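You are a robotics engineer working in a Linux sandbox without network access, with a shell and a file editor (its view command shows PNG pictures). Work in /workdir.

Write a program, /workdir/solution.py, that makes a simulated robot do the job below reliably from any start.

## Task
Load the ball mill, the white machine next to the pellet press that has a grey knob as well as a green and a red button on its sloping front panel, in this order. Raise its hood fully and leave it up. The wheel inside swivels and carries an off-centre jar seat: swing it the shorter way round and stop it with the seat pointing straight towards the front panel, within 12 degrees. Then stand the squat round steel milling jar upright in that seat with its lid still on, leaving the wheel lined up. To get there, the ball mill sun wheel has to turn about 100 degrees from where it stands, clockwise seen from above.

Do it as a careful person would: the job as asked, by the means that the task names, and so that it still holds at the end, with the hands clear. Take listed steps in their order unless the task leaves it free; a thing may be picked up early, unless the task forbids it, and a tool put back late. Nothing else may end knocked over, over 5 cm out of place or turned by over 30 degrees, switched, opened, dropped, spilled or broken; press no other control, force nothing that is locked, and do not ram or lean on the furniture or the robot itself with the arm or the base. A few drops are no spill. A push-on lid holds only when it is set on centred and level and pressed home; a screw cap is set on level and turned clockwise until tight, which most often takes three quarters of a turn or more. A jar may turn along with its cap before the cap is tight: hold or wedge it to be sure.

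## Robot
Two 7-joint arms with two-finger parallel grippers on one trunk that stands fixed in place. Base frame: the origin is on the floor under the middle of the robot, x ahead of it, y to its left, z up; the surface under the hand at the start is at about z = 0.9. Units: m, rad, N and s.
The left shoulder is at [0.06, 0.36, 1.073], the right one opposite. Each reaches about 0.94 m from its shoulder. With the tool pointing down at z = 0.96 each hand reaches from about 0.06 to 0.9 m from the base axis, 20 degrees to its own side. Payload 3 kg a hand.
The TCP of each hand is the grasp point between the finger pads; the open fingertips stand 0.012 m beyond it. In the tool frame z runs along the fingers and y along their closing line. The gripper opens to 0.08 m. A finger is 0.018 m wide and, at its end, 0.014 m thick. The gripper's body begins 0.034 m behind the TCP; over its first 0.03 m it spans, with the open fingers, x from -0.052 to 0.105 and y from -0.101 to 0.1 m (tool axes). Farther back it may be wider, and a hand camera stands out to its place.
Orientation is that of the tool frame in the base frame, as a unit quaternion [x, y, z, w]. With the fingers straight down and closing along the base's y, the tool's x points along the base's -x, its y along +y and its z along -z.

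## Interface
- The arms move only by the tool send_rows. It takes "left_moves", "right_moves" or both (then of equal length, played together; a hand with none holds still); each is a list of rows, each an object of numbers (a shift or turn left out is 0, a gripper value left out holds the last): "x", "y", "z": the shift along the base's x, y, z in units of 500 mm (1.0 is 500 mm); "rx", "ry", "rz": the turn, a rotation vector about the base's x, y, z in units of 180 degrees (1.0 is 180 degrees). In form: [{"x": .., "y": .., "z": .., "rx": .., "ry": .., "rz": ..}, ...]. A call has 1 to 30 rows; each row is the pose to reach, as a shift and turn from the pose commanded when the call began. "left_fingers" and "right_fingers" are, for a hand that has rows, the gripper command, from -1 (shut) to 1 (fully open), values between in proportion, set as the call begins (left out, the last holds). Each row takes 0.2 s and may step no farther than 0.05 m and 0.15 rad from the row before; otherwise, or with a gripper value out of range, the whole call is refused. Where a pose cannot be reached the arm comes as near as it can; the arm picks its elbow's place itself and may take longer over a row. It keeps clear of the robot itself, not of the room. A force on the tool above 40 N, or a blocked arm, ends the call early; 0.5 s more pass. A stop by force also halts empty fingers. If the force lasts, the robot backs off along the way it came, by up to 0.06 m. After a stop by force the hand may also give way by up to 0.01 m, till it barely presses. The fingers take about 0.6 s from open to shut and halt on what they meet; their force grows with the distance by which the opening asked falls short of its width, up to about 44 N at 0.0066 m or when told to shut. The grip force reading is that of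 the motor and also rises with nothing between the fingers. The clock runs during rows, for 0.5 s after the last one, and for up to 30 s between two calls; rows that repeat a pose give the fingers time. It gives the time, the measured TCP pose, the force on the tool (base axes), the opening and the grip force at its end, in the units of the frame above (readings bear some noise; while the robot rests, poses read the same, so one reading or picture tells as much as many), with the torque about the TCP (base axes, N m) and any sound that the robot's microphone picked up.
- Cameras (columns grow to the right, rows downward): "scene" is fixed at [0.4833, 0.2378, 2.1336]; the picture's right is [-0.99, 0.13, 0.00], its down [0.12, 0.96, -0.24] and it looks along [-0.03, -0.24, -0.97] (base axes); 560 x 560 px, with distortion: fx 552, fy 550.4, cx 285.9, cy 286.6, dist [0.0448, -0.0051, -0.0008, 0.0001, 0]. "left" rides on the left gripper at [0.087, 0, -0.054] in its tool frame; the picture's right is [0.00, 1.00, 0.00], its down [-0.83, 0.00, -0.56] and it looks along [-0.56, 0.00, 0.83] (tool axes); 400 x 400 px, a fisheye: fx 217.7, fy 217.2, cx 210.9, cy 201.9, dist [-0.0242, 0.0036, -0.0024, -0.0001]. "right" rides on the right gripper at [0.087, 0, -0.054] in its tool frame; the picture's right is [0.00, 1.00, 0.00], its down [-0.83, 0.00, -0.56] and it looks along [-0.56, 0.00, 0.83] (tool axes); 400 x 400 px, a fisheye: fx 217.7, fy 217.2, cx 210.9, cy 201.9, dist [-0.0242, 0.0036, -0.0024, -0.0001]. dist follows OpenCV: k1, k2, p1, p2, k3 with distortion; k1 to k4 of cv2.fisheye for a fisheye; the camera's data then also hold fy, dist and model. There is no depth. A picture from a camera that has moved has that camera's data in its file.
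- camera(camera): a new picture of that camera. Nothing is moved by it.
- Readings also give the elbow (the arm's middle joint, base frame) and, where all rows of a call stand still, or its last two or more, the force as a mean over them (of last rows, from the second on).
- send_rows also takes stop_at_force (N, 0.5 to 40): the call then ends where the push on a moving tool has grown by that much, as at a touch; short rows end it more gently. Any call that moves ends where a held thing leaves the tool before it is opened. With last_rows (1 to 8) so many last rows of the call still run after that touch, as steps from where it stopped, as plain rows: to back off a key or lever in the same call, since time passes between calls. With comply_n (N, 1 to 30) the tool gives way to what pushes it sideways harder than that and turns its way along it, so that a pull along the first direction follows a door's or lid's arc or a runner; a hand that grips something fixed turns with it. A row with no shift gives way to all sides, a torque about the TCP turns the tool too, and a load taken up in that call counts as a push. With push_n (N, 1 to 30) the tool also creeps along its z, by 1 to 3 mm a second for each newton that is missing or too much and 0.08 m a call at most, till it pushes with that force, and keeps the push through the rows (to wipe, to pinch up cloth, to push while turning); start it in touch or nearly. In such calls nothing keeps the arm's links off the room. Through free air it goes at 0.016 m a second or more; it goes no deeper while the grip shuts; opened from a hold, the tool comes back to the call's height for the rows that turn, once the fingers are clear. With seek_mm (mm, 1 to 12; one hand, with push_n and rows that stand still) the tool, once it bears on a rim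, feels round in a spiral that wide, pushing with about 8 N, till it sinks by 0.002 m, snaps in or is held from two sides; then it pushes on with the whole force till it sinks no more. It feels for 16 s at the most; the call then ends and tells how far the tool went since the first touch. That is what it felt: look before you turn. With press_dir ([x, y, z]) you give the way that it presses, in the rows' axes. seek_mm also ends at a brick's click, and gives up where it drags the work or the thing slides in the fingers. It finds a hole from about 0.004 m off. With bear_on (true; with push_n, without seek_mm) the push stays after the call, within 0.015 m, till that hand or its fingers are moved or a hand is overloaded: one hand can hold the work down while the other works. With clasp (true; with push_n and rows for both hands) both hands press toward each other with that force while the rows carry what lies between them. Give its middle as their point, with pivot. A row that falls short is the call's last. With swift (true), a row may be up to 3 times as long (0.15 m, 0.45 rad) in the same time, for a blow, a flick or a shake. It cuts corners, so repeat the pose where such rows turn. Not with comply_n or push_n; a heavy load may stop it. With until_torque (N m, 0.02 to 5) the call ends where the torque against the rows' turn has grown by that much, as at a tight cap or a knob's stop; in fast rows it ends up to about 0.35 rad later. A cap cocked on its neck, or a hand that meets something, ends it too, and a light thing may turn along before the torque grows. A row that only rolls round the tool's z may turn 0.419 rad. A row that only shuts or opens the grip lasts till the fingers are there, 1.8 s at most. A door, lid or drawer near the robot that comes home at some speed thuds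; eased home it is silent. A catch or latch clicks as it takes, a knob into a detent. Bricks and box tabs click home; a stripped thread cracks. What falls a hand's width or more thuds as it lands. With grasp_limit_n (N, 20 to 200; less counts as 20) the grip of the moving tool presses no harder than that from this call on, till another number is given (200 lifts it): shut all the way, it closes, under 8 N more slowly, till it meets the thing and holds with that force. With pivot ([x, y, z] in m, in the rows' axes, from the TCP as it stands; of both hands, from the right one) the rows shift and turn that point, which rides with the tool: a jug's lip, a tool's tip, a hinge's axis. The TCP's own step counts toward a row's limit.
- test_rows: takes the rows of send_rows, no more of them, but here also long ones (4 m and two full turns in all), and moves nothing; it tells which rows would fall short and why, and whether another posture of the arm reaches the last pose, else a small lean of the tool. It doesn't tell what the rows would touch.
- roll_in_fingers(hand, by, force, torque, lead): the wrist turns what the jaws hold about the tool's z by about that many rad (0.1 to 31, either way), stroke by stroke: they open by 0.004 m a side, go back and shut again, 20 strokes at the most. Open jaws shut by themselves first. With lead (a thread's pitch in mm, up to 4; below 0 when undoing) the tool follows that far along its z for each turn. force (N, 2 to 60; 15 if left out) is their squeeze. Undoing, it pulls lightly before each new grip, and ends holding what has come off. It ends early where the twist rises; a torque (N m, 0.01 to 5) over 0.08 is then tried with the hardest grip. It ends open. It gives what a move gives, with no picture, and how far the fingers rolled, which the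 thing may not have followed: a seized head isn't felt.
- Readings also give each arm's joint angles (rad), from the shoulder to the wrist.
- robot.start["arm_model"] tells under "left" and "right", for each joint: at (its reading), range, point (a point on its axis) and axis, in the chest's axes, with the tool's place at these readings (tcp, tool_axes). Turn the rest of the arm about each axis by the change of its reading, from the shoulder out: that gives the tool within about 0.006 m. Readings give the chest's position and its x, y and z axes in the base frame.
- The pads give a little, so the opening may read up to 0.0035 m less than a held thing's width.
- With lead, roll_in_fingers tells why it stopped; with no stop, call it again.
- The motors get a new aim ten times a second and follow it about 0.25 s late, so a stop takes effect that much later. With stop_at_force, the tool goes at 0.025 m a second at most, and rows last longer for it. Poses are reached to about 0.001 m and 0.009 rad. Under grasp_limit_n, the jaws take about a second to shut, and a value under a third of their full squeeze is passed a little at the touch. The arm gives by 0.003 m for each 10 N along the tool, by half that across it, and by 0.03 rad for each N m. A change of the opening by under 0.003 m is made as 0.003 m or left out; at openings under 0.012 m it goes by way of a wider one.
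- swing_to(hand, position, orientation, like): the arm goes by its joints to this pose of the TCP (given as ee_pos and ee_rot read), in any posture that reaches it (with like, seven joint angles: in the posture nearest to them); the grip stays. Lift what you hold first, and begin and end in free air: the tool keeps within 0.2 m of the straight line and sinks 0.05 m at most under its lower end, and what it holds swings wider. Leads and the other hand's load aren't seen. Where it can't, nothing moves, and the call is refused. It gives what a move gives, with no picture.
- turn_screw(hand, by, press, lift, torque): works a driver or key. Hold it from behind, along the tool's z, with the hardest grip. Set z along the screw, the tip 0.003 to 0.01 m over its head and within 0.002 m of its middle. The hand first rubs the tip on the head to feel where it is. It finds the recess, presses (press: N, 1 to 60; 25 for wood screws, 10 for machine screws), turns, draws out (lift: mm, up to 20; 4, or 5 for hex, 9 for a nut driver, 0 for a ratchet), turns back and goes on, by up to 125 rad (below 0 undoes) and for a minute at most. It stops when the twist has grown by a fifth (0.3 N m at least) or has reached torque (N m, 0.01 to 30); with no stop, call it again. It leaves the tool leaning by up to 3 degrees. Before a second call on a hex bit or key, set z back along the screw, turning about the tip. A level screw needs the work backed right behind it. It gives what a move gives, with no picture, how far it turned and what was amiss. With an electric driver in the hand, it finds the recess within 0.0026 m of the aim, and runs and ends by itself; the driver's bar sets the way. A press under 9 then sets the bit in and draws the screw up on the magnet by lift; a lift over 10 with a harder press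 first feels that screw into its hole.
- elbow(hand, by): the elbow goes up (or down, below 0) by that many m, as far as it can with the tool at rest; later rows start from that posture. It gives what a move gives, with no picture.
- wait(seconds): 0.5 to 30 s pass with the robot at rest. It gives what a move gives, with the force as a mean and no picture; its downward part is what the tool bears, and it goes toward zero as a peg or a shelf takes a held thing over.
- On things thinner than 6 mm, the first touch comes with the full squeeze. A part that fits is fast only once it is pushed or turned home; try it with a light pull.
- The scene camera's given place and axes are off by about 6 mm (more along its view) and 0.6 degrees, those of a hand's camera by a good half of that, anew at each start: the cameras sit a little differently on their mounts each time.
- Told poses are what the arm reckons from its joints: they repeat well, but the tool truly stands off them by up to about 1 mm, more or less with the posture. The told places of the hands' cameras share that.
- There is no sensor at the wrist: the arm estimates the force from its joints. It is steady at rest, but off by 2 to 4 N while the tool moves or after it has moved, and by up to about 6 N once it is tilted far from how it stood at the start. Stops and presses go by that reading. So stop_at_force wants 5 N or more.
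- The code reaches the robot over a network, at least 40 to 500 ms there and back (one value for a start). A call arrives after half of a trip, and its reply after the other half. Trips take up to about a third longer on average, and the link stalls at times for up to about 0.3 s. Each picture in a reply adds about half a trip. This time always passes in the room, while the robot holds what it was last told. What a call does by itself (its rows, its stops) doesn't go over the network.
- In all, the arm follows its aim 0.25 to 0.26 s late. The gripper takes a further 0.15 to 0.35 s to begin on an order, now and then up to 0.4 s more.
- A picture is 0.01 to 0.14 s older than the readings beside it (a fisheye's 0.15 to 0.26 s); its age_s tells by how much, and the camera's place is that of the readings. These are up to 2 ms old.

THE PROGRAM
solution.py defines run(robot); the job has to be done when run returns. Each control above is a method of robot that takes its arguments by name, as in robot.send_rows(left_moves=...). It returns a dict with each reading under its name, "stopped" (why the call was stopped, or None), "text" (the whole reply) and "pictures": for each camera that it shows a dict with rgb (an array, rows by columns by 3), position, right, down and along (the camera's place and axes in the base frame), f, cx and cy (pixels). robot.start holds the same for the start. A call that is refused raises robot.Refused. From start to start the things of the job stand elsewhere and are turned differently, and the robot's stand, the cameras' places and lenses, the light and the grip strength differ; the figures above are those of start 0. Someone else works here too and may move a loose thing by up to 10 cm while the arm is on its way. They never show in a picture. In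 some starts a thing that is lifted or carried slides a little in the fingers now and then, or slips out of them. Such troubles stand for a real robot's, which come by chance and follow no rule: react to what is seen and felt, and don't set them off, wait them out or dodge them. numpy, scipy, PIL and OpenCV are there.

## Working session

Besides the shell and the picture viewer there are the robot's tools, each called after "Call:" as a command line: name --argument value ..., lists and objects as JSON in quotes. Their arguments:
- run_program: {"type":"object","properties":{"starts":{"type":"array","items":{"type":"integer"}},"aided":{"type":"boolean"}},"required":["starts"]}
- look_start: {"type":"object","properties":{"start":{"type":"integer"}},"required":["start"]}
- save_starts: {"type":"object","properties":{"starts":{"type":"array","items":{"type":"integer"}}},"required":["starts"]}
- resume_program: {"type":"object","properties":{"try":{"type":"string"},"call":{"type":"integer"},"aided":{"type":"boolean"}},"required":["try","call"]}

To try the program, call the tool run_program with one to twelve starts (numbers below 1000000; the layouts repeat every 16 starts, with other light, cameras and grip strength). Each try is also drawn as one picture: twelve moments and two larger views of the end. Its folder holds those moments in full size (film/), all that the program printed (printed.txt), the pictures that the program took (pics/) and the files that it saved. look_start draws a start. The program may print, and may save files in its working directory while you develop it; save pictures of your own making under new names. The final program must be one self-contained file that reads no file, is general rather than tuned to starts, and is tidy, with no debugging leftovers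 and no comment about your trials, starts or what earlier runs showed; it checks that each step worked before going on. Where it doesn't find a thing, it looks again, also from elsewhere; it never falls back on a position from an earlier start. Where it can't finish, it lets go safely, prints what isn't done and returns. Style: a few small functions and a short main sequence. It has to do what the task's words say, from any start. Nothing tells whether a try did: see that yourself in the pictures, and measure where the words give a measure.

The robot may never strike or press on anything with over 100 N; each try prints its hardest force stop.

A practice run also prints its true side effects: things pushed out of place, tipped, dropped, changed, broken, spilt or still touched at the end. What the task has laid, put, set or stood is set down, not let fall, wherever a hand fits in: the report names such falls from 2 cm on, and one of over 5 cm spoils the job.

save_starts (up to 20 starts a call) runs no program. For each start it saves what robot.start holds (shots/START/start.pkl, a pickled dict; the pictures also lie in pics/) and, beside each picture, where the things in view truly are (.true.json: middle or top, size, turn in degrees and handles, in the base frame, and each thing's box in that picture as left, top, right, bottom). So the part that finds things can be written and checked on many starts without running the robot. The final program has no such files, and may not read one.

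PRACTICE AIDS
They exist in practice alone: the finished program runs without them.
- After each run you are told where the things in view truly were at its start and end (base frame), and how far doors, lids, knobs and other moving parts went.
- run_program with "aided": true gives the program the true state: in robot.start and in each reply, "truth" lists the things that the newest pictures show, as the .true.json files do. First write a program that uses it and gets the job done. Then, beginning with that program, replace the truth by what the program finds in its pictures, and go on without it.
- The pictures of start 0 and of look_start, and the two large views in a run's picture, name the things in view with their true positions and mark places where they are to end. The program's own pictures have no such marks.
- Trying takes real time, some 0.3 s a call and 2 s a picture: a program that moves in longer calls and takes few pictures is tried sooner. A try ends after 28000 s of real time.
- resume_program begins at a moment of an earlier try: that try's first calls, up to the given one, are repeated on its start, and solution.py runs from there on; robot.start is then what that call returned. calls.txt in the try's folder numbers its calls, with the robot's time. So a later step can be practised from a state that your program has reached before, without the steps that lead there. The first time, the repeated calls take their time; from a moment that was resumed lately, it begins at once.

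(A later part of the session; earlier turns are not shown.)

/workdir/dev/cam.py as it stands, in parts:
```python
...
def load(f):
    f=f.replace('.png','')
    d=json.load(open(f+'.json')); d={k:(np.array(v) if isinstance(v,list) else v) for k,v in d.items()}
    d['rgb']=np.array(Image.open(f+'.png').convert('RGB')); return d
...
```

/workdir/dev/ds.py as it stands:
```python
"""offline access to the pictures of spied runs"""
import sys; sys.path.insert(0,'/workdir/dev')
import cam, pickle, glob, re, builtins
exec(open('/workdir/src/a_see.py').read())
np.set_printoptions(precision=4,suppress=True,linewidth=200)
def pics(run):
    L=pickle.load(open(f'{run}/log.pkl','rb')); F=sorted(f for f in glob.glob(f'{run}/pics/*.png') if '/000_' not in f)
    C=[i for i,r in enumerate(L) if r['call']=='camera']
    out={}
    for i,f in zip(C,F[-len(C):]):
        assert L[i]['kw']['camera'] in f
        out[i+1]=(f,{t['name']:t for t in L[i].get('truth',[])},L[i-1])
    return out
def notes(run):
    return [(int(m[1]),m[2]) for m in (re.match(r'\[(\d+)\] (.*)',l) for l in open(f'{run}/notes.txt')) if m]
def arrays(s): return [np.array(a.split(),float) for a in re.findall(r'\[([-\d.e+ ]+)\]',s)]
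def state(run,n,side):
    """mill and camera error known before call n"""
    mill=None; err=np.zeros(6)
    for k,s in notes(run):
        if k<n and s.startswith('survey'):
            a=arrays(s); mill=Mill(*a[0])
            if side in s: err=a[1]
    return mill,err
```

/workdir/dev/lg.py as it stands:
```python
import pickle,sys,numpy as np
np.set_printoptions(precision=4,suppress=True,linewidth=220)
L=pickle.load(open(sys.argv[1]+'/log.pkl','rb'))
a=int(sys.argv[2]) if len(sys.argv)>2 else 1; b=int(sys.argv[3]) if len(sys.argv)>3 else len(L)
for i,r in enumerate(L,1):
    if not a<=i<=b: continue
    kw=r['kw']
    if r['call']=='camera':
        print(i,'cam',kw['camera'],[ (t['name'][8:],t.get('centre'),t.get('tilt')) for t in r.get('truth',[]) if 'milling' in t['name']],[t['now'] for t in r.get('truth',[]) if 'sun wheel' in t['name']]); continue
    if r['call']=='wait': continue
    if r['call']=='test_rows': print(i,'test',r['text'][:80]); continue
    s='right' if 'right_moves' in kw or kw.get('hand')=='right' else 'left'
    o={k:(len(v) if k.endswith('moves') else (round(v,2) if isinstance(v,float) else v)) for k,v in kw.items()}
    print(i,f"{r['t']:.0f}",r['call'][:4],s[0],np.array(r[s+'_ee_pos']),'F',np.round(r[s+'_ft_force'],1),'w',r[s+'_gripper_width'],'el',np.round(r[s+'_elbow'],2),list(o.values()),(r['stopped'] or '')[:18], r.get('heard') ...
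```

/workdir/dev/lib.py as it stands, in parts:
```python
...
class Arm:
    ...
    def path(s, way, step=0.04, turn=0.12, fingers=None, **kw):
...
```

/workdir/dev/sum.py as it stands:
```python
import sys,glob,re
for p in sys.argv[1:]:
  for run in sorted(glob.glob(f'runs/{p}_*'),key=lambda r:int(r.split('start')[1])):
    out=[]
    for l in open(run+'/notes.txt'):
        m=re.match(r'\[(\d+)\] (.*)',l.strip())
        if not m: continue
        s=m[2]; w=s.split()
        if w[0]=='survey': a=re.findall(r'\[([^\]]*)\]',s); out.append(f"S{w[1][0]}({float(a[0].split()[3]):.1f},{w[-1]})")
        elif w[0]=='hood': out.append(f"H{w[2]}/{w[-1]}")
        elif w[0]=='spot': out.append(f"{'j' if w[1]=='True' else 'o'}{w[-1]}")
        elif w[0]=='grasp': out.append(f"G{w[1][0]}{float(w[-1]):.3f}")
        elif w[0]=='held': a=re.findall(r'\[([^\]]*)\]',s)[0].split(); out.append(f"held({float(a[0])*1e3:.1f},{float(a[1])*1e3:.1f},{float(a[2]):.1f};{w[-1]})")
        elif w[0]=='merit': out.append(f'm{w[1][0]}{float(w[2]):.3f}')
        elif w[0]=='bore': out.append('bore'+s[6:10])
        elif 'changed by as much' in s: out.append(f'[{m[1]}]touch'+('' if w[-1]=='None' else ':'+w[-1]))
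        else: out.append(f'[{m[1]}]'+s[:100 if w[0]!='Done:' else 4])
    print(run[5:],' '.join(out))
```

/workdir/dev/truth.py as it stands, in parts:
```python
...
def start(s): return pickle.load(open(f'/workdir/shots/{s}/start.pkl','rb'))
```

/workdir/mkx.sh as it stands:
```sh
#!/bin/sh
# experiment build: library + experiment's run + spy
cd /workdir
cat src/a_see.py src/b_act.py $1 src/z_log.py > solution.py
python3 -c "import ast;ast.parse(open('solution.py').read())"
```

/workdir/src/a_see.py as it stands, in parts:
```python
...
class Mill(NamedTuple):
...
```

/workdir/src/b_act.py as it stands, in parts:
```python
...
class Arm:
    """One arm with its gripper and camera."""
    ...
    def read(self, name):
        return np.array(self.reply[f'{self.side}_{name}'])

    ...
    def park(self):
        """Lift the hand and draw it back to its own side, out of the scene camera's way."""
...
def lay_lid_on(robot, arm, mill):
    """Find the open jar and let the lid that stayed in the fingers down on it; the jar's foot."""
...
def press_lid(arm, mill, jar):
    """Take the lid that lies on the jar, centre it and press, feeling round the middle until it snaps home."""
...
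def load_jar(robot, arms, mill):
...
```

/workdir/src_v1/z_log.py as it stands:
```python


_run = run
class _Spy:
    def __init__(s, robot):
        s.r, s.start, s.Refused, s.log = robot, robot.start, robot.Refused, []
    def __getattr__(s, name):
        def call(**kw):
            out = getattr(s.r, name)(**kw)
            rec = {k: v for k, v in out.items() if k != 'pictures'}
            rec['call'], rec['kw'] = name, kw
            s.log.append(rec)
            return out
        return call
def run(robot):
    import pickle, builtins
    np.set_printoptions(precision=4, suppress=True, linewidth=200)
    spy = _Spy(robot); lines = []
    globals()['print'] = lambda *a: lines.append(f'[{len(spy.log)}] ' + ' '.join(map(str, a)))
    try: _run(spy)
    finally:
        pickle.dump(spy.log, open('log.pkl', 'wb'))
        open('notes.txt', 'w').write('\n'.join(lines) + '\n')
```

```bash
cd /workdir; python3 dev/sum.py 035 | cut -c1-700; python3 dev/lg.py runs/035_start52 36 100; python3 dev/lg.py runs/030_start3 60 125
```

```text
035_start22 Sl(100.5,0.66) H-0.5/0.70 H68.5/0.71 [32]touch H103.5/0.80 Sl(1.8,0.72) j0.99 j0.97 ml-0.019 mr0.008 Sr(1.8,0.76) j0.98 Gr0.009 j0.98 Sl(2.0,0.73) j0.99 j0.96 ml0.030 mr0.030 j0.97 Gl0.030 j0.84 held(-0.3,0.1,-0.1;0.61) j0.84 bore0.23 [141]Done
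035_start27 Sl(100.1,0.72) H-0.5/0.69 H79.0/0.75 [32]touch H103.0/0.86 Sl(0.7,0.75) j0.99 j0.98 ml-0.007 mr0.010 Sr(0.6,0.78) j0.99 Gr0.011 j0.98 Sl(0.7,0.77) j0.99 j0.96 ml0.030 mr0.030 j0.97 Gl0.030 j0.84 held(-3.7,2.7,2.8;0.48) j0.83 bore0.18 [143]Done
035_start44 Sl(100.3,0.7) H-0.5/0.70 H78.5/0.69 [32]touch H103.0/0.83 Sl(1.0,0.72) j0.98 j0.96 ml0.006 mr0.012 Sr(0.9,0.74) j0.98 Gr0.013 j0.99 held(0.6,-1.2,0.3;0.5) j0.84 bore0.36 [100]Done
035_start45 Sl(100.4,0.68) H-0.5/0.68 H74.5/0.70 [32]touch H103.0/0.84 Sl(1.5,0.75) j0.99 j0.97 ml0.005 mr0.012 Sr(1.4,0.74) j0.99 Gr0.015 j0.99 held(0.0,-0.3,0.9;0.55) j0.86 bore0.32 [100]Done
035_start46 Sl(100.2,0.66) H-0.5/0.71 H72.0/0.73 [32]touch H103.5/0.89 Sl(2.4,0.7) j0.98 j0.96 ml0.030 mr0.030 j0.94 Gl0.030 j0.87 held(0.4,0.3,0.2;0.52) j0.81 bore0.31 [90]Done
035_start49 Sl(100.2,0.68) H-0.5/0.67 H73.5/0.69 [32]touch H103.5/0.83 Sl(1.8,0.76) j0.98 j0.97 ml0.030 mr0.030 j0.98 Gl0.030 j0.95 held(-1.9,-0.2,1.3;0.42) j0.83 bore0.38 [91]Done
035_start50 Sl(100.1,0.63) H-0.5/0.67 H73.0/0.74 [32]touch H102.5/0.83 Sl(2.5,0.74) j0.98 j0.95 ml0.030 mr0.030 j0.96 Gl0.030 j0.86 held(0.2,-0.7,0.8;0.45) j0.8 bore0.20 [91]Done
035_start52 Sl(100.4,0.63) H-0.5/0.67 H73.0/0.75 [32]touch H103.5/0.84 Sl(4.2,0.75) j0.98 j0.95 ml0.030 mr0.030 j0.95 Gl0.030 j0.85 held(0.6,-1.3,0.1;0.45) j0.83 bore0.30 [90]Done
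035_start55 Sl(100.3,0.64) H-0.5/0.65 H76.5/0.66 [32]touch H103.5/0.86 Sl(1.4,0.75) j0.99 j0.97 ml0.030 mr0.030 j0.96 Gl0.030 j0.92 held(-1.2,2.0,0.3;0.55) j0.83 bore0.34 [90]Done
035_start57 Sl(100.2,0.63) H-0.5/0.69 H75.0/0.72 [32]touch H103.5/0.86 Sl(1.7,0.71) j0.97 j0.97 ml0.030 mr0.030 j0.97 Gl0.030 j0.92 held(-1.9,-0.4,1.1;0.43) j0.79 bore0.35 [91]Done
36 84 send l [0.3495 0.1286 1.3596] F [-0.5 -2.6  0.7] w 0.0 el [-0.2   0.32  1.27] [1, -1.0]  
38 cam left [('jar', [0.31, -0.198, 0.926], 0)] [100.0]
39 88 send l [0.622  0.0595 1.1901] F [-0.4 -2.3 -0.9] w 0.0 el [0.16 0.32 1.38] [9]  
40 91 send l [0.6219 0.0595 1.1902] F [-0.8 -2.1 -0.4] w 0.0282 el [0.16 0.32 1.38] [4, -0.3]  
41 94 send l [0.6228 0.0604 1.1264] F [-0.3 -0.3  1.4] w 0.0282 el [0.17 0.33 1.38] [13, 8]  
42 101 send l [0.5389 0.1293 1.127 ] F [2.  0.  3.3] w 0.0282 el [0.05 0.31 1.4 ] [28]  
43 102 send l [0.5386 0.1291 1.1988] F [ 0.6 -2.4 -0.9] w 0.0282 el [0.04 0.31 1.4 ] [4]  
44 105 send l [0.5391 0.1292 1.1989] F [ 0.6 -2.1 -0.8] w 0.0797 el [0.04 0.31 1.4 ] [4, 1.0]  
45 107 send l [0.5244 0.1283 1.1996] F [-0.3 -1.5 -1. ] w 0.0797 el [0.08 0.31 1.39] [9]  
47 cam left [('jar', [0.31, -0.198, 0.926], 0)] [4.2]
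48 114 send l [0.5248 0.1297 1.1997] F [-0.6 -2.2  0.6] w 0.0797 el [0.08 0.32 1.4 ] [22]  
50 cam left [('jar', [0.31, -0.198, 0.926], 0)] [4.2]
51 118 send l [0.5245 0.1287 1.2002] F [-0.2 -1.2  1.2] w 0.0797 el [0.08 0.32 1.4 ] [11]  
53 cam left [('jar', [0.31, -0.198, 0.926], 0)] [4.2]
54 123 send l [0.5245 0.1289 1.4238] F [-0.9 -1.9 -0.6] w 0.0797 el [0.19 0.32 1.37] [6]  
55 126 send l [0.31   0.5408 1.4213] F [ 0.6 -3.1  0.2] w 0.0797 el [-0.02  0.32  1.39] [12]  
56 cam scene [('jar', [0.31, -0.198, 0.926], 0)] [4.2]
57 132 send l [ 0.3084 -0.193   1.2303] F [-0.5 -1.7  1.3] w 0.0797 el [0.03 0.18 1.34] [19]  
59 cam left [('jar', [0.31, -0.198, 0.926], 0), ('jar cap', [0.31, -0.198, 0.962], 0)] [4.2]
60 136 send l [ 0.2768 -0.1199  1.4223] F [-0.3 -1.7 -0.3] w 0.0797 el [0.08 0.19 1.35] [6]  
61 140 send l [0.31   0.5393 1.4237] F [-0.1 -3.8  0.8] w 0.0797 el [-0.02  0.32  1.39] [17]  
62 test every row is in reach
63 test every row is in reach
64 145 send l [ 0.3064 -0.197   1.2294] F [-1.3 -0.7  2. ] w 0.0797 el [0.03 0.18 1.35] [20]  
66 cam left [('jar', [0.31, -0.198, 0.926], 0), ('jar cap', [0.31, -0.198, 0.962], 0)] [4.2]
67 test every row is in reach
68 148 send l [ 0.3071 -0.1976  1.1695] F [ 0.4 -1.3 -0.7] w 0.0797 el [0.02 0.18 1.34] [2]  
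69 150 elbo l [ 0.3072 -0.1974  1.17  ] F [-0.5 -2.3  0.8] w 0.0797 el [0.08 0.23 1.37] ['left', 0.3]  
70 152 send l [ 0.3072 -0.1982  1.0502] F [ 1.1 -0.9  2. ] w 0.0797 el [0.07 0.21 1.36] [4]  
72 cam left [('jar', [0.31, -0.198, 0.926], 0), ('jar cap', [0.31, -0.198, 0.962], 0)] [4.2]
73 154 send l [ 0.3096 -0.1976  1.0111] F [ 0.8 -1.1 -0.1] w 0.0797 el [0.07 0.19 1.35] [1, 1.0]  
74 159 send l [ 0.3082 -0.1979  0.944 ] F [-0.1 -1.5 -0.6] w 0.0797 el [0.07 0.16 1.33] [17, 8]  
75 161 send l [ 0.3084 -0.1979  0.9443] F [ 0.9 -1.3  1.2] w 0.0637 el [0.06 0.16 1.33] [4, 200, -1.0]  
76 163 send l [ 0.3085 -0.1973  1.0494] F [-0.9 -0.3 -5.9] w 0.0637 el [0.07 0.21 1.36] [6, -1.0]  
77 165 send l [ 0.3094 -0.1983  1.1997] F [-0.9 -2.3 -5.8] w 0.0637 el [0.08 0.22 1.37] [8, -1.0]  
78 170 send l [0.5395 0.1244 1.1993] F [ 0.5 -1.9 -6.8] w 0.0637 el [0.14 0.38 1.39] [20, -1.0]  
80 cam left [('jar', [0.54, 0.124, 1.182], 0), ('jar cap', [0.54, 0.124, 1.217], 0)] [4.2]
81 172 send l [0.5391 0.1233 1.1998] F [ 0.9 -2.1 -7.4] w 0.0637 el [0.13 0.38 1.39] [1, -1.0]  
82 178 send l [0.5397 0.1228 1.1512] F [-0.6  0.8 -6.8] w 0.0637 el [0.14 0.38 1.39] [25, 10]  
83 180 send l [0.5401 0.1236 1.1433] F [-0.6  0.  -6.9] w 0.0637 el [0.14 0.38 1.39] [4, 10]  
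84 182 send l [0.5402 0.1237 1.1434] F [-0.5 -0.9 -0.8] w 0.0797 el [0.14 0.38 1.39] [4, 1.0]  
85 184 send l [0.5402 0.1242 1.2304] F [-0.5 -2.4  0.8] w 0.0797 el [0.13 0.38 1.39] [5]  
86 185 send l [0.54   0.1239 1.2302] F [-0.5 -2.2  0.8] w 0.0797 el [0.13 0.38 1.39] [1]  
88 cam left [('jar', [0.541, 0.126, 1.117], 0), ('jar cap', [0.541, 0.126, 1.152], 0)] [4.3]
89 189 send l [0.5299 0.1293 1.4224] F [-0.6  0.1  0.1] w 0.0797 el [0.18 0.26 1.36] [5]  
90 192 send l [0.3098 0.5391 1.4226] F [-1.4 -3.6  1.2] w 0.0797 el [-0.01  0.57  1.31] [12]  
60 test every row is in reach
61 124 send l [ 0.4088 -0.1323  1.1699] F [-0.2  1.1  0.7] w 0.08 el [0.14 0.26 1.38] [2]  
62 125 elbo l [ 0.4086 -0.1325  1.1696] F [-0.4  1.1  0.5] w 0.08 el [0.14 0.26 1.38] ['left', 0.3]  
63 126 send l [ 0.4086 -0.1336  1.0503] F [-0.2  1.3  1.1] w 0.08 el [0.15 0.25 1.37] [3]  
65 cam left [('jar', [0.41, -0.133, 0.926], 0), ('jar cap', [0.41, -0.133, 0.962], 0)] [2.2]
66 129 send l [ 0.4083 -0.1338  1.0099] F [-1.4 -0.5  1.3] w 0.08 el [0.16 0.24 1.36] [2, 1.0]  
67 133 send l [ 0.41   -0.1325  0.9441] F [0.8 0.9 0.8] w 0.08 el [0.17 0.22 1.35] [17, 8]  
68 135 send l [ 0.4097 -0.133   0.9441] F [-0.6  3.   2.6] w 0.0639 el [0.17 0.22 1.35] [4, 200, -1.0]  
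69 137 send l [ 0.4091 -0.1341  1.0499] F [ 0.1  0.7 -6.4] w 0.0639 el [0.15 0.25 1.37] [6, -1.0]  
70 140 send l [ 0.4091 -0.1327  1.1896] F [-1.1  0.6 -0.7] w 0.0559 el [0.14 0.26 1.38] [7, -1.0]  pop, thud
71 141 send l [ 0.4089 -0.1327  1.2305] F [ 0.4  1.6 -2. ] w 0.0557 el [0.14 0.26 1.37] [2]  
73 cam left [('jar', [0.431, -0.155, 0.927], 0), ('jar cap', [0.409, -0.132, 1.245], 0)] [2.2]
74 test every row is in reach
75 144 send l [ 0.43   -0.1547  1.1705] F [-0.6  1.   0. ] w 0.0557 el [0.16 0.24 1.36] [2]  
76 145 elbo l [ 0.4301 -0.1549  1.1692] F [-0.9  1.1 -0.2] w 0.0557 el [0.16 0.24 1.36] ['left', 0.3]  
77 146 send l [ 0.4301 -0.1553  1.051 ] F [-0.4  1.8 -0.3] w 0.0557 el [0.17 0.23 1.35] [3]  
79 cam left [('jar', [0.431, -0.155, 0.927], 0), ('jar cap', [0.43, -0.154, 1.065], 0)] [2.2]
80 149 send l [ 0.4306 -0.1559  0.9815] F [-0.5  1.2 -0.6] w 0.0557 el [0.18 0.22 1.34] [2]  
81 151 send l [ 0.4303 -0.1555  0.9663] F [-0.6  0.7 -0.1] w 0.0557 el [0.18 0.21 1.34] [8, 8]  
82 153 send l [ 0.4303 -0.1554  0.9662] F [-0.8  0.8  1. ] w 0.0796 el [0.18 0.21 1.34] [4, 1.0]  
83 155 send l [ 0.4303 -0.1556  1.0505] F [-0.8  1.4 -1.1] w 0.0796 el [0.16 0.23 1.35] [3]  
85 cam left [('jar', [0.431, -0.155, 0.927], 0), ('jar cap', [0.431, -0.155, 0.963], 0)] [2.2]
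86 157 send l [ 0.4304 -0.156   1.0095] F [0.1 0.6 1.3] w 0.0796 el [0.17 0.22 1.35] [2, 1.0]  
87 160 send l [ 0.4307 -0.1559  0.9672] F [-0.3 -0.3  1.3] w 0.0796 el [0.18 0.21 1.34] [11, 8]  
88 162 send l [ 0.4308 -0.1558  0.9671] F [-0.2 -0.3  1.1] w 0.0692 el [0.18 0.21 1.34] [4, 200, -1.0]  
89 163 send l [ 0.4306 -0.1559  0.9699] F [ 0.3  0.8 -1.2] w 0.0692 el [0.18 0.21 1.34] [1]  
90 164 send l [ 0.4308 -0.1559  0.9711] F [ 0.4  1.  -1.5] w 0.0692 el [0.18 0.21 1.34] [1]  
91 169 send l [ 0.4306 -0.1558  0.9658] F [-3.6  8.5 28.2] w 0.0692 el [0.18 0.21 1.34] [21, 36]  snap
92 170 send l [ 0.4307 -0.1559  0.9658] F [-4.5  8.3 28.5] w 0.0692 el [0.18 0.21 1.34] [1]  
93 172 send l [ 0.4311 -0.1563  0.9655] F [-0.7  0.5  0.8] w 0.08 el [0.18 0.21 1.34] [4, 1.0]  
94 175 send l [ 0.4301 -0.1551  1.1858] F [-1.4  0.6  0.5] w 0.08 el [0.16 0.24 1.36] [6]  
95 179 send l [0.3096 0.54   1.4032] F [-1.1  0.1  0. ] w 0.08 el [-0.07  0.46  1.36] [19]  
96 182 send l [0.6256 0.2279 1.1997] F [-0.5  2.1  0.4] w 0.08 el [0.16 0.34 1.38] [13, 1.0]  
98 cam left [('jar', [0.431, -0.156, 0.927], 0)] [2.2]
99 189 send l [0.6253 0.2293 1.1999] F [-1.3  1.   0.3] w 0.08 el [0.16 0.34 1.38] [22, 1.0]  
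101 cam left [('jar', [0.431, -0.156, 0.927], 0)] [2.2]
102 194 send l [0.6248 0.2289 1.2005] F [0.2 1.4 1. ] w 0.08 el [0.16 0.34 1.38] [11, 1.0]  
104 cam left [('jar', [0.431, -0.156, 0.927], 0)] [2.2]
105 197 send l [0.6249 0.2291 1.2004] F [0.1 1.4 0.9] w 0.08 el [0.16 0.34 1.38] [1]  
106 201 send l [0.3108 0.5396 1.4024] F [ 0.   0.4 -0.3] w 0.08 el [-0.07  0.41  1.37] [13]  
107 cam scene [('jar', [0.431, -0.156, 0.927], 0)] [2.2]
108 test every row is in reach
109 test every row is in reach
110 207 send l [ 0.4252 -0.1476  1.2314] F [ 0.3  0.3 -0.2] w 0.08 el [0.17 0.25 1.36] [18]  
112 cam left [('jar', [0.431, -0.156, 0.927], 0), ('jar cap', [0.431, -0.156, 0.962], 0)] [2.2]
113 test every row is in reach
114 212 send l [ 0.429  -0.1563  1.169 ] F [-1.2  1.   0.3] w 0.08 el [0.17 0.25 1.36] [8]  
115 213 elbo l [ 0.4289 -0.1562  1.169 ] F [-1.2  1.1  0.4] w 0.08 el [0.17 0.25 1.36] ['left', 0.3]  
116 214 send l [ 0.429  -0.1555  1.0502] F [-0.6  0.8 -0.1] w 0.08 el [0.19 0.25 1.35] [3]  
118 cam left [('jar', [0.431, -0.156, 0.927], 0), ('jar cap', [0.431, -0.156, 0.962], 0)] [2.2]
119 217 send l [ 0.4302 -0.1566  1.0104] F [-0.5  0.5  0.1] w 0.08 el [0.2  0.24 1.34] [2, 1.0]  
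120 221 send l [ 0.4309 -0.1557  0.9437] F [-0.5  0.9  1.4] w 0.08 el [0.22 0.23 1.33] [17, 8]  
121 223 send l [ 0.4306 -0.1557  0.9439] F [-1.6  1.9  2.1] w 0.0639 el [0.22 0.23 1.33] [4, 200, -1.0]  
122 225 send l [ 0.431  -0.1559  1.0505] F [-1.1  0.7 -5.3] w 0.0639 el [0.19 0.25 1.35] [6, -1.0]  
123 228 send l [ 0.4307 -0.1562  1.1884] F [-0.5  0.5 -6.4] w 0.0639 el [0.18 0.25 1.36] [7, -1.0]  
124 233 send l [0.6402 0.2263 1.1898] F [-1.   0.3 -6.4] w 0.0639 el [0.17 0.34 1.38] [22, -1.0]  
```

```bash
cd /workdir && python3 - <<'E'
import pickle,glob,numpy as np
n=0;g=0
for run in sorted(glob.glob('runs/*')):
    try: L=pickle.load(open(run+'/log.pkl','rb'))
    except Exception: continue
    held=0
    for i,r in enumerate(L):
        if r['call']!='send_rows': continue
        s='right' if 'right_moves' in r['kw'] else 'left'
        w=r[s+'_gripper_width']
        if 0.061<w<0.072 and not held: held=1; g+=1
        if w>0.075: held=0
        st=r['stopped'] or ''
        if (r.get('heard') and 'snap' not in r['heard']) or 'held' in st or 'left the' in st or 'slid' in st or 'slip' in r['text']:
            p=[x for x in L[:i] if x['call']=='send_rows'][-1]
            print(run[5:],i+1,s,p[s+'_ee_pos'],'->',r[s+'_ee_pos'],w,r.get('heard'),st[:110])
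print(g)
E
cat runs/030_start3/printed.txt | head; grep -l "" runs/030_start3/* 
```

```text
010_start0 65 left [0.31, -0.2034, 1.0689] -> [0.3084, -0.2039, 1.19] 0.0551 pop, thud 
010_start0 67 left [0.3094, -0.204, 1.1995] -> [0.3093, 0.5407, 1.4034] 0.0801 thud 
011_start0 17 left [0.3091, -0.2042, 1.0844] -> [0.3089, -0.204, 1.106] 0.0551 pop, thud 
014_start0 22 left [0.3104, -0.2038, 1.1273] -> [0.3086, -0.2041, 1.1483] 0.0551 pop, thud 
027_start0 14 left [0.5407, 0.1295, 1.1498] -> [0.5405, 0.1278, 1.1529] 0.0695 pop 
030_start3 70 left [0.4091, -0.1341, 1.0499] -> [0.4091, -0.1327, 1.1896] 0.0559 pop, thud 
69
runs/030_start3/calls.txt
runs/030_start3/film.png
runs/030_start3/log.pkl
runs/030_start3/notes.txt
runs/030_start3/solution.pygrep: runs/030_start3/film: Is a directory
grep: runs/030_start3/pics: Is a directory
```

```bash
cd /workdir && ls -t dev | head -20; ls runs | tr '\n' ' '; for f in $(ls -t dev/x*.py | head -3); do echo "## $f"; cat $f; done
```

```text
sum.py
s8.py
s7.py
s6.py
s5.py
s2.py
a.png
s1.py
s4.py
s3.py
ds.py
lg.py
h4.py
h3.py
b.png
h2.py
x7.py
h1.py
m0.png
x6.py
002_start1 003_start0 004_start6 005_start6 006_start6 007_start6 010_start0 011_start0 012_start0 013_start0 014_start0 015_start0 016_start0 017_start0 018_start0 019_start0 020_start0 021_start0 022_start0 023_start0 024_start0 025_start0 026_start0 027_start0 028_start0 029_start14 030_start1 030_start14 030_start3 030_start6 031_start0 031_start10 031_start11 031_start12 031_start13 031_start15 031_start2 031_start4 031_start5 031_start7 031_start8 031_start9 032_start13 032_start15 032_start16 032_start19 032_start22 032_start27 032_start28 032_start29 032_start30 032_start33 033_start30 034_start19 034_start22 034_start27 034_start28 034_start30 034_start32 034_start37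 034_start40 035_start22 035_start27 035_start44 035_start45 035_start46 035_start49 035_start50 035_start52 035_start55 035_start57 ## dev/x7.py
def run(robot):
    arms = Arm(robot, 'left'), Arm(robot, 'right')
    for a in arms: a.park()
    def test(arm, poses):
        rows = [np.r_[(p - arm.position) / 0.5, Rotation.from_matrix(R @ arm.axes.T).as_rotvec() / np.pi] for p, R in poses]
        return robot.test_rows(**{f'{arm.side}_moves': [dict(zip(('x', 'y', 'z', 'rx', 'ry', 'rz'), r.tolist())) for r in rows]})
    arm = arms[0]
    for p in ((0.28, -0.32), (0.31, -0.2)):
        R = tool(-66); print(test(arm, [(np.r_[p, 1.17], R), (np.r_[p, 0.93], R)]))
    for arm in arms:
        for y in (-0.48, -0.42, -0.36, -0.3, -0.24, -0.18, -0.12):
            line = ''
            for x in (0.22, 0.26, 0.3, 0.36, 0.42, 0.5):
                for d in (-60, 0, 60):
                    p = np.array([x, y, 0.9445]); R = tool(arm.heading(p) + d)
                    t = test(arm, [(p + 0.17 * UP, R), (p, R)])['text']
                    line += 'o' if 'other arm' in t else 's' if 'short' in t else '.'
                line += ('R' if arm.reaches(p + 0.125 * UP) else '-') + '  '
            print(arm.side, y, line)
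## dev/x6.py
def run(robot):
    arm = Arm(robot, 'left')
    R = arm.axes
    T = rep(arm, robot, 'begin')
    off = np.array(T['milling jar cap']['centre']) - arm.position
    for dx in (0.005, 0.003, 0.0015, 0):
        T = rep(arm, robot, f'try {dx}')
        goal = np.array(T['milling jar']['centre']) + [dx, 0, 0.035] - off
        arm.move(goal + 0.02 * UP, R); arm.move(goal + 0.02 * UP, R)
        arm.try_move(goal - 0.004 * UP, R, step=0.001, stop_at_force=6)
        rep(arm, robot, 'touch')
        if arm.reply.get('heard'): break
        for f in (10, 20, 30):
            arm.follow([(arm.position, R)] * 8, push_n=f)
            h = arm.reply.get('heard')
            rep(arm, robot, f'push {f}')
            if h: break
        if h: break
        arm.move(goal + 0.03 * UP, R)
    arm.move(goal + 0.01 * UP, R)
    rep(arm, robot, 'pull')
    arm.try_move(goal, R, step=0.001, stop_at_force=12)
    arm.grip(0.08)
    arm.move(goal + 0.08 * UP, R)
    rep(arm, robot, 'end')
## dev/x5.py
def run(robot):
    arm = Arm(robot, 'left')
    R = arm.axes
    p0 = np.r_[arm.position[:2], 0.9 + 0.058]
    arm.move(p0, R); arm.grip(0, grasp_limit_n=200)
    arm.move(p0 + 0.245 * UP, R)
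    R = tool(-25)
    seat = np.array([0.5403, 0.128, 1.09])
    arm.move(seat + 0.112 * UP, R); arm.move(seat + 0.112 * UP, R)
    rep(arm, robot, 'above')
    arm.try_move(seat + 0.057 * UP, R, step=0.003, stop_at_force=12)
    rep(arm, robot, 'in')
    p = arm.position
    hinge = p + 0.035 * R[:, 1] - 0.005 * UP
    for a in (4, 8, 12, 16, 20, 25):
        Q = Rotation.from_rotvec(R[:, 0] * np.radians(a)).as_matrix()
        if (Q @ (p - hinge))[2] < (p - hinge)[2]: Q = Q.T
        arm.try_move(hinge + Q @ (p - hinge), Q @ R)
        rep(arm, robot, f'pry {a}')
        if arm.reply.get('heard'): break
    arm.move(p + 0.06 * UP, R)
    rep(arm, robot, 'lifted')
```

```bash
cd /workdir && grep survey runs/030_start3/notes.txt | head -2; sed -n 66,72p runs/030_start3/calls.txt | cut -c1-150; cat > dev/x8.py <<'E'
def run(robot):
    robot.start.setdefault('arm_model', {'left': {'point': [0, [0.06, 0.36, 0]]}, 'right': {'point': [0, [0.06, -0.36, 0]]}})
    arms = left, right = Arm(robot, 'left'), Arm(robot, 'right')
    mill = Mill(*MILL); left.camera_error = np.array(ERR); left.sounds = 'pop'
    print(left.position, left.read('gripper_width'))
    jar = lay_lid_on(robot, left, mill)
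    press_lid(left, mill, jar)
    left.park()
    load_jar(robot, arms, mill)
    print('Done:')
E
python3 - <<'E'
import sys; sys.path.insert(0,'/workdir/dev')
from ds import *
m,e=state('runs/030_start3',70,'left')
open('/workdir/dev/x8.py','a').write(f'MILL={[float(v) for v in m]}\nERR={e.tolist()}\n')
E
tail -2 dev/x8.py; ./mkx.sh dev/x8.py
```

```text
[18] survey left [  0.7105   0.2293   0.1077 100.0615] [-0.0021  0.0003  0.002  -0.0059  0.0003  0.0022] [0.74 0.67 0.72]
[51] survey left [ 0.71    0.2291 -0.0317  2.2991] [-0.0027 -0.0004  0.0025 -0.0057 -0.0008  0.0013] [0.67 0.49 0.65]
66 128.8 s send_rows
67 132.9 s send_rows
68 134.9 s send_rows
69 136.8 s send_rows
70 139.5 s send_rows
71 140.6 s send_rows
72 141.9 s wait
MILL=[0.71, 0.2291, -0.0317, 2.2991]
ERR=[-0.0027, -0.0004, 0.0025, -0.0057, -0.0008, 0.0013]
```

Call:
resume_program --try "030_start3" --call 70 --aided true

```text
start 3: the program ran to its end; ended at 276 s after 82 calls; force stops 1, the hardest at 40 N; side effects: none; picture: runs/036_start3/film.png
truly, at the start (base frame, m): ball mill hood middle [0.714, 0.23, 1.164], turned to -0.0 degrees (shut 0.0, open 100.0); ball mill sun wheel middle [0.71, 0.232, 1.086], turned to 100.0 degrees (shut 0.0, open 360.0); milling jar middle [0.41, -0.133, 0.926], turned -90.0 degrees; ball mill jar seat top [0.722, 0.161, 1.09], turned 10.0 degrees; ball mill power switch middle [0.46, 0.38, 1.026], turned to -0.0 degrees (shut 0.0, open 36.0); bench centrifuge power switch middle [0.554, -0.52, 1.046], turned to -0.0 degrees (shut 0.0, open 36.0); sealed slurry tube cap middle [0.48, -0.348, 1.012], turned -90.0 degrees; sealed slurry tube cap middle [0.48, -0.398, 1.012], turned -90.0 degrees; ball mill speed knob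 middle [0.463, 0.29, 1.02], turned to 0.0 degrees (shut 0.0, open 180.0); sealed slurry tube cap middle [0.48, -0.298, 1.012], turned -90.0 degrees; pellet press pump lever middle [0.661, 0.639, 1.185], turned to -0.0 degrees (shut 0.0, open 38.0); sealed slurry tube middle [0.48, -0.348, 0.955], turned -90.0 degrees; sealed slurry tube middle [0.48, -0.398, 0.955], turned -90.0 degrees; sealed slurry tube middle [0.48, -0.298, 0.955], turned -90.0 degrees; ball mill start button middle [0.455, 0.18, 0.998], slid to -0.0 (shut 0.0, open 0.003); bench centrifuge start button middle [0.549, -0.62, 1.016], slid to -0.0 (shut 0.0, open 0.003)
truly, at the end (base frame, m): ball mill hood middle [1.012, 0.23, 1.296], turned to 100.0 degrees (shut 0.0, open 100.0); ball mill sun wheel middle [0.712, 0.23, 1.086], turned to 2.3 degrees (shut 0.0, open 360.0); milling jar middle [0.639, 0.226, 1.116], turned -61.0 degrees; ball mill jar seat top [0.64, 0.227, 1.09], turned -88.0 degrees; bench centrifuge power switch middle [0.554, -0.52, 1.046], turned to -0.0 degrees (shut 0.0, open 36.0); pellet press pump lever middle [0.661, 0.639, 1.185], turned to -0.0 degrees (shut 0.0, open 38.0); sealed slurry tube cap middle [0.48, -0.398, 1.012], turned -90.0 degrees
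truly, parts that move: ball mill hood turns from 0 (shut) to 100 (open) degrees: -0 at the start, -0 to 100 on the way, 100 at the end; ball mill sun wheel turns from 0 (shut) to 360 (open) degrees: 100 at the start, 2.2 to 100 on the way, 2.3 at the end; ball mill power switch turns from 0 (shut) to 36 (open) degrees: -0 at the start, -0 to -0 on the way, -0 at the end; bench centrifuge power switch turns from 0 (shut) to 36 (open) degrees: -0 at the start, -0 to -0 on the way, -0 at the end; ball mill speed knob turns from 0 (shut) to 180 (open) degrees: 0 at the start, 0 to 0 on the way, 0 at the end; pellet press pump lever turns from 0 (shut) to 38 (open) degrees: -0 at the start, -0 to -0 on the way, -0 at the end; ball mill start button slides from 0 (shut) to 3 (open) mm: -0 at the start, -0 to -0 on the way, -0 at the end; bench centrifuge start button slides from 0 (shut) to 3 (open) mm: -0 at the start, -0 to -0 on the way, -0 at the end
```

```bash
cd /workdir && cat runs/036_start3/notes.txt; python3 dev/lg.py runs/036_start3 1 32; python3 dev/lg.py runs/030_start3 30 36
```

```text
[0] [ 0.4091 -0.1329  1.1896] 0.0559
[3] spot False [ 0.4298 -0.1551  0.9   ] 0.99
[4] grasp left [ 0.4298 -0.1551  0.9   ] 0.027034268376105394
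[9] spot False [ 0.4305 -0.1557  0.9   ] 0.99
[15] spot True [ 0.4265 -0.1577  0.9   ] 0.95
[21]  snap
[27] spot True [ 0.4256 -0.149   0.9   ] 0.98
[30] spot True [ 0.4295 -0.1563  0.9   ] 0.96
[33] merit left 0.02890311466479605
[34] merit right 0.0288668048116345
[37] spot True [ 0.4292 -0.1564  0.9   ] 0.97
[38] grasp left [ 0.4292 -0.1564  0.9   ] 0.03
[43] spot True [ 0.4302 -0.1569  0.9   ] 0.92
[51] held [-0.0006 -0.      0.4873] [-0.    -0.001  0.   ] 0.48
[53] stopped in row 25 (left hand): the force on the tool passed its limit at 40 N (the reading pop
[56] spot False [0.6375 0.2252 1.09  ] 0.99
[57] grasp left [0.6375 0.2252 1.09  ] 0.01750000000000008
[62] spot False [0.6375 0.2254 1.09  ] 0.99
[68] spot True [0.6336 0.2318 1.09  ] 0.79
[74]  snap
[80] spot True [0.6386 0.2246 1.09  ] 0.82
[80] bore [0.2806]
[82] Done:
1 141 send l [ 0.4095 -0.1331  1.2299] F [ 0.3  1.6 -1.7] w 0.0557 el [0.14 0.26 1.37] [2]  
3 cam left [('jar', [0.431, -0.155, 0.927], 0), ('jar cap', [0.409, -0.132, 1.245], 0)] [2.2]
4 test every row is in reach
5 144 send l [ 0.4293 -0.1552  1.1699] F [-0.9  0.7 -0.1] w 0.0557 el [0.16 0.24 1.36] [2]  
6 145 elbo l [ 0.4295 -0.1551  1.1699] F [-0.7  0.5 -0.3] w 0.0557 el [0.16 0.24 1.36] ['left', 0.3]  
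7 146 send l [ 0.43   -0.1555  1.05  ] F [-0.8  1.9 -0.2] w 0.0557 el [0.17 0.23 1.35] [3]  
9 cam left [('jar', [0.431, -0.155, 0.927], 0), ('jar cap', [0.429, -0.155, 1.065], 0)] [2.2]
10 149 send l [ 0.43   -0.156   0.9811] F [-0.6  1.5 -0.1] w 0.0557 el [0.18 0.22 1.34] [2]  
11 151 send l [ 0.4309 -0.1553  0.967 ] F [-0.5  0.2 -0.2] w 0.0557 el [0.18 0.21 1.34] [8, 8]  
12 153 send l [ 0.4309 -0.1553  0.9669] F [-0.5  0.3  0.8] w 0.0796 el [0.18 0.21 1.34] [4, 1.0]  
13 155 send l [ 0.4311 -0.155   1.0493] F [-0.3  0.6 -0.4] w 0.0796 el [0.16 0.23 1.35] [5]  
15 cam left [('jar', [0.431, -0.155, 0.927], 0), ('jar cap', [0.427, -0.157, 0.961], 0)] [2.2]
16 158 send l [ 0.4259 -0.1574  1.0099] F [-0.7  0.8  1.6] w 0.0796 el [0.17 0.22 1.35] [2, 1.0]  
17 161 send l [ 0.4272 -0.1575  0.967 ] F [-0.4  0.8  1.1] w 0.0796 el [0.18 0.21 1.34] [11, 8]  
18 163 send l [ 0.4272 -0.1574  0.967 ] F [-0.5  1.1  1.1] w 0.0692 el [0.18 0.21 1.34] [4, 200, -1.0]  
19 164 send l [ 0.4273 -0.1574  0.9687] F [-0.8  0.8 -0.4] w 0.0692 el [0.18 0.21 1.34] [1]  
20 165 send l [ 0.4301 -0.1561  0.9696] F [-0.9  0.2 -1.5] w 0.0692 el [0.18 0.21 1.34] [1]  
21 170 send l [ 0.4303 -0.1566  0.9671] F [-6.8  8.6 30.9] w 0.0692 el [0.18 0.21 1.34] [21, 36]  snap
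22 170 send l [ 0.4304 -0.1567  0.967 ] F [-7.7  8.6 31.2] w 0.0692 el [0.18 0.21 1.34] [1]  
23 173 send l [ 0.431  -0.1566  0.9669] F [-0.3  0.2  0.2] w 0.08 el [0.18 0.21 1.34] [4, 1.0]  
24 175 send l [ 0.4298 -0.1557  1.1829] F [-1.1  0.6 -0.2] w 0.08 el [0.16 0.24 1.36] [6]  
25 177 send l [ 0.3662 -0.066   1.4229] F [-0.2  1.4  0.1] w 0.08 el [0.15 0.24 1.36] [7]  
26 181 send l [0.3096 0.5397 1.4233] F [-0.7  0.1  0.6] w 0.08 el [-0.05  0.46  1.36] [16]  
27 cam scene [('jar', [0.431, -0.156, 0.927], 0)] [2.2]
28 186 send l [ 0.4263 -0.1489  1.2298] F [-1.1  0.9  0.4] w 0.08 el [0.16 0.24 1.36] [19]  
30 cam left [('jar', [0.431, -0.156, 0.927], 0), ('jar cap', [0.431, -0.156, 0.962], 0)] [2.2]
31 190 send l [ 0.3674 -0.0681  1.4226] F [-0.1  0.7 -0.3] w 0.08 el [0.15 0.24 1.36] [6]  
32 195 send l [0.3111 0.5392 1.4232] F [-1.   1.5 -0.3] w 0.08 el [-0.05  0.46  1.36] [16]  
30 cam left [('jar', [0.41, -0.133, 0.926], 0)] [100.0]
31 63 send l [0.8024 0.4118 1.2946] F [-1.2  0.5 -0.8] w 0.0 el [0.2  0.34 1.37] [11, -1.0]  
32 64 send l [0.8215 0.4138 1.303 ] F [-2.1 -0.5 -1.8] w 0.0 el [0.22 0.34 1.36] [3]  
33 70 send l [0.9261 0.4109 1.317 ] F [-2.1  0.2 -1. ] w 0.0 el [0.32 0.33 1.27] [25]  
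34 73 send l [0.9388 0.4132 1.3166] F [-1.3  0.3 -1.2] w 0.0 el [0.33 0.34 1.25] [25, 10] stopped in row 14  
35 74 send l [0.8924 0.4134 1.3333] F [ 0.  -0.1 -1.5] w 0.0 el [0.28 0.33 1.31] [2]  
36 78 send l [0.4505 0.2287 1.3608] F [-0.9  1.2 -0.5] w 0.0 el [-0.09  0.48  1.34] [12, -1.0]  
```

View /workdir/runs/036_start3/film.png

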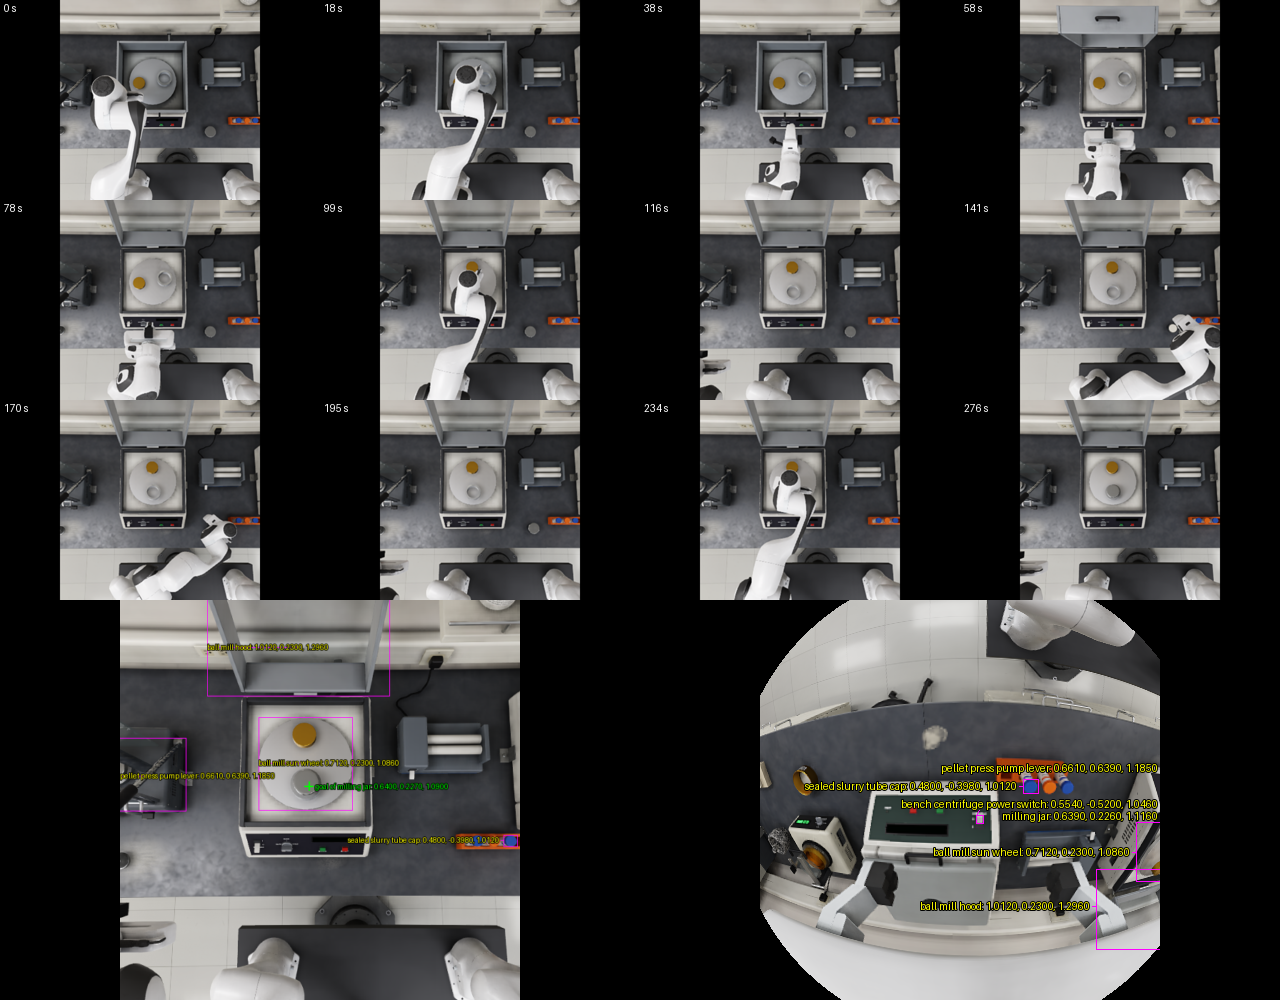

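```bash
cd /workdir && python3 dev/lg.py runs/036_start3 44 82; python3 - <<'E'
import pickle
L=pickle.load(open('runs/036_start3/log.pkl','rb'))
print('\n'.join(L[52]['text'].split('\n')[-8:]))
for i in (51,52,53):
    print([ (t['name'],t['centre'],t.get('tilt')) for t in L[i].get('truth',[]) if 'milling' in t['name']])
E
```

```text
44 210 send l [ 0.4298 -0.1567  1.01  ] F [-0.5  1.2  1.2] w 0.08 el [0.17 0.22 1.35] [2, 1.0]  
45 214 send l [ 0.4305 -0.1571  0.9446] F [-1.4  0.6  0.7] w 0.08 el [0.18 0.2  1.33] [17, 8]  
46 216 send l [ 0.4305 -0.1569  0.9448] F [-2.   1.4  1.2] w 0.0637 el [0.18 0.2  1.33] [4, 200, -1.0]  
47 218 send l [ 0.4305 -0.1564  1.0498] F [-0.8  1.2 -6.4] w 0.0637 el [0.16 0.23 1.35] [6, -1.0]  
48 220 send l [ 0.4303 -0.1581  1.1987] F [-0.3  0.9 -7. ] w 0.0637 el [0.16 0.23 1.36] [8, -1.0]  
49 226 send l [0.64   0.2272 1.2003] F [-1.1  0.1 -4.8] w 0.0637 el [0.17 0.33 1.38] [22, -1.0]  
51 cam left [('jar', [0.64, 0.227, 1.182], 0), ('jar cap', [0.64, 0.227, 1.217], 0)] [2.2]
52 228 send l [0.6399 0.2265 1.1999] F [-1.3  1.  -5.2] w 0.0637 el [0.17 0.33 1.38] [1, -1.0]  
53 234 send l [0.6397 0.2273 1.1552] F [-0.5  1.6  0.3] w 0.0543 el [0.17 0.33 1.38] [25, 10] stopped in row 25  pop
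54 235 send l [0.6395 0.2272 1.2501] F [ 0.7  0.9 -1.4] w 0.0543 el [0.18 0.33 1.38] [3]  
56 cam left [('jar', [0.638, 0.226, 1.117], 0), ('jar cap', [0.634, 0.229, 1.265], 1)] [2.2]
57 test every row is in reach
58 238 send l [0.6375 0.2254 1.2401] F [-0.5  0.   0.3] w 0.0541 el [0.17 0.33 1.38] [1]  
59 239 elbo l [0.6376 0.2254 1.2399] F [-0.4  0.   0.2] w 0.0541 el [0.17 0.33 1.38] ['left', 0.3]  
60 240 send l [0.6378 0.2249 1.2403] F [-0.2  0.8 -0.3] w 0.0541 el [0.18 0.33 1.38] [1]  
62 cam left [('jar', [0.638, 0.226, 1.117], 0), ('jar cap', [0.633, 0.226, 1.256], 1)] [2.2]
63 243 send l [0.6375 0.2249 1.1715] F [0.1 0.8 0.2] w 0.0541 el [0.17 0.33 1.38] [2]  
64 245 send l [0.6378 0.2248 1.1559] F [0.3 0.1 0.6] w 0.0541 el [0.17 0.33 1.38] [8, 8]  
65 247 send l [0.6378 0.2249 1.1559] F [0.3 0.1 1.1] w 0.08 el [0.17 0.33 1.38] [4, 1.0]  
66 249 send l [0.637  0.2256 1.2403] F [ 0.   1.6 -0.3] w 0.08 el [0.17 0.33 1.38] [5]  
68 cam left [('jar', [0.638, 0.226, 1.117], 0), ('jar cap', [0.634, 0.233, 1.151], 0)] [2.2]
69 252 send l [0.6344 0.2321 1.2004] F [-1.3  1.5  1.1] w 0.08 el [0.17 0.33 1.38] [2, 1.0]  
70 255 send l [0.6337 0.2319 1.1564] F [-0.8  1.1  0.6] w 0.08 el [0.17 0.33 1.38] [11, 8]  
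71 257 send l [0.6336 0.2318 1.1566] F [-0.8  1.1  0.6] w 0.069 el [0.17 0.33 1.38] [4, 200, -1.0]  
72 258 send l [0.6334 0.2318 1.1587] F [-1.   1.4 -0.5] w 0.069 el [0.17 0.33 1.38] [1]  
73 259 send l [0.6374 0.2254 1.1597] F [-1.4  1.7 -0.1] w 0.069 el [0.17 0.33 1.38] [1]  
74 264 send l [0.6372 0.2257 1.1566] F [-3.6  1.7 27.2] w 0.0688 el [0.17 0.33 1.38] [21, 36]  snap
75 264 send l [0.6373 0.2256 1.1566] F [-5.2  2.3 28.2] w 0.0688 el [0.17 0.33 1.38] [1]  
76 267 send l [0.6386 0.2258 1.1566] F [-1.   0.8  0.7] w 0.0798 el [0.17 0.33 1.38] [4, 1.0]  
77 269 send l [0.6371 0.226  1.2138] F [-1.1  0.7 -0.5] w 0.0798 el [0.17 0.33 1.38] [4]  
78 270 send l [0.6407 0.2259 1.2296] F [-1.1  0.6  0. ] w 0.0798 el [0.18 0.33 1.38] [1]  
80 cam left [('jar', [0.639, 0.226, 1.116], 0), ('jar cap', [0.639, 0.226, 1.152], 0)] [2.3]
81 273 send l [0.5725 0.2416 1.4232] F [0.1 1.  0.1] w 0.0798 el [0.2  0.32 1.36] [6]  
82 276 send l [0.309  0.5406 1.4231] F [-0.1  0.8 -0.1] w 0.0798 el [-0.06  0.41  1.37] [10]  
right_joint angles: [-0.14, -0.602, -0.253, 1.733, -0.157, 1.993, -0.412]
right_elbow: [-0.055, -0.3649, 1.3791]
left joints allow a turn about the tool's z of: [3.665, -2.094]
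chest position: [0.0001, -0.0, 1.073]
chest axes: [[1.0, 0.0, 0.0], [0.0, 1.0, 0.0], [0.0, 0.0, 1.0]]
heard: pop
stops so far: 1, the hardest at 40 N
stopped in row 25 (left hand): the force on the tool passed its limit at 40 N (the readings are from after the stop); the commanded pose is now the measured one
[('milling jar', [0.64, 0.227, 1.182], 0), ('milling jar cap', [0.64, 0.227, 1.217], 0)]
[('milling jar', [0.638, 0.226, 1.116], 0), ('milling jar cap', [0.635, 0.229, 1.17], 1)]
[('milling jar', [0.638, 0.226, 1.117], 0), ('milling jar cap', [0.634, 0.229, 1.265], 1)]
```

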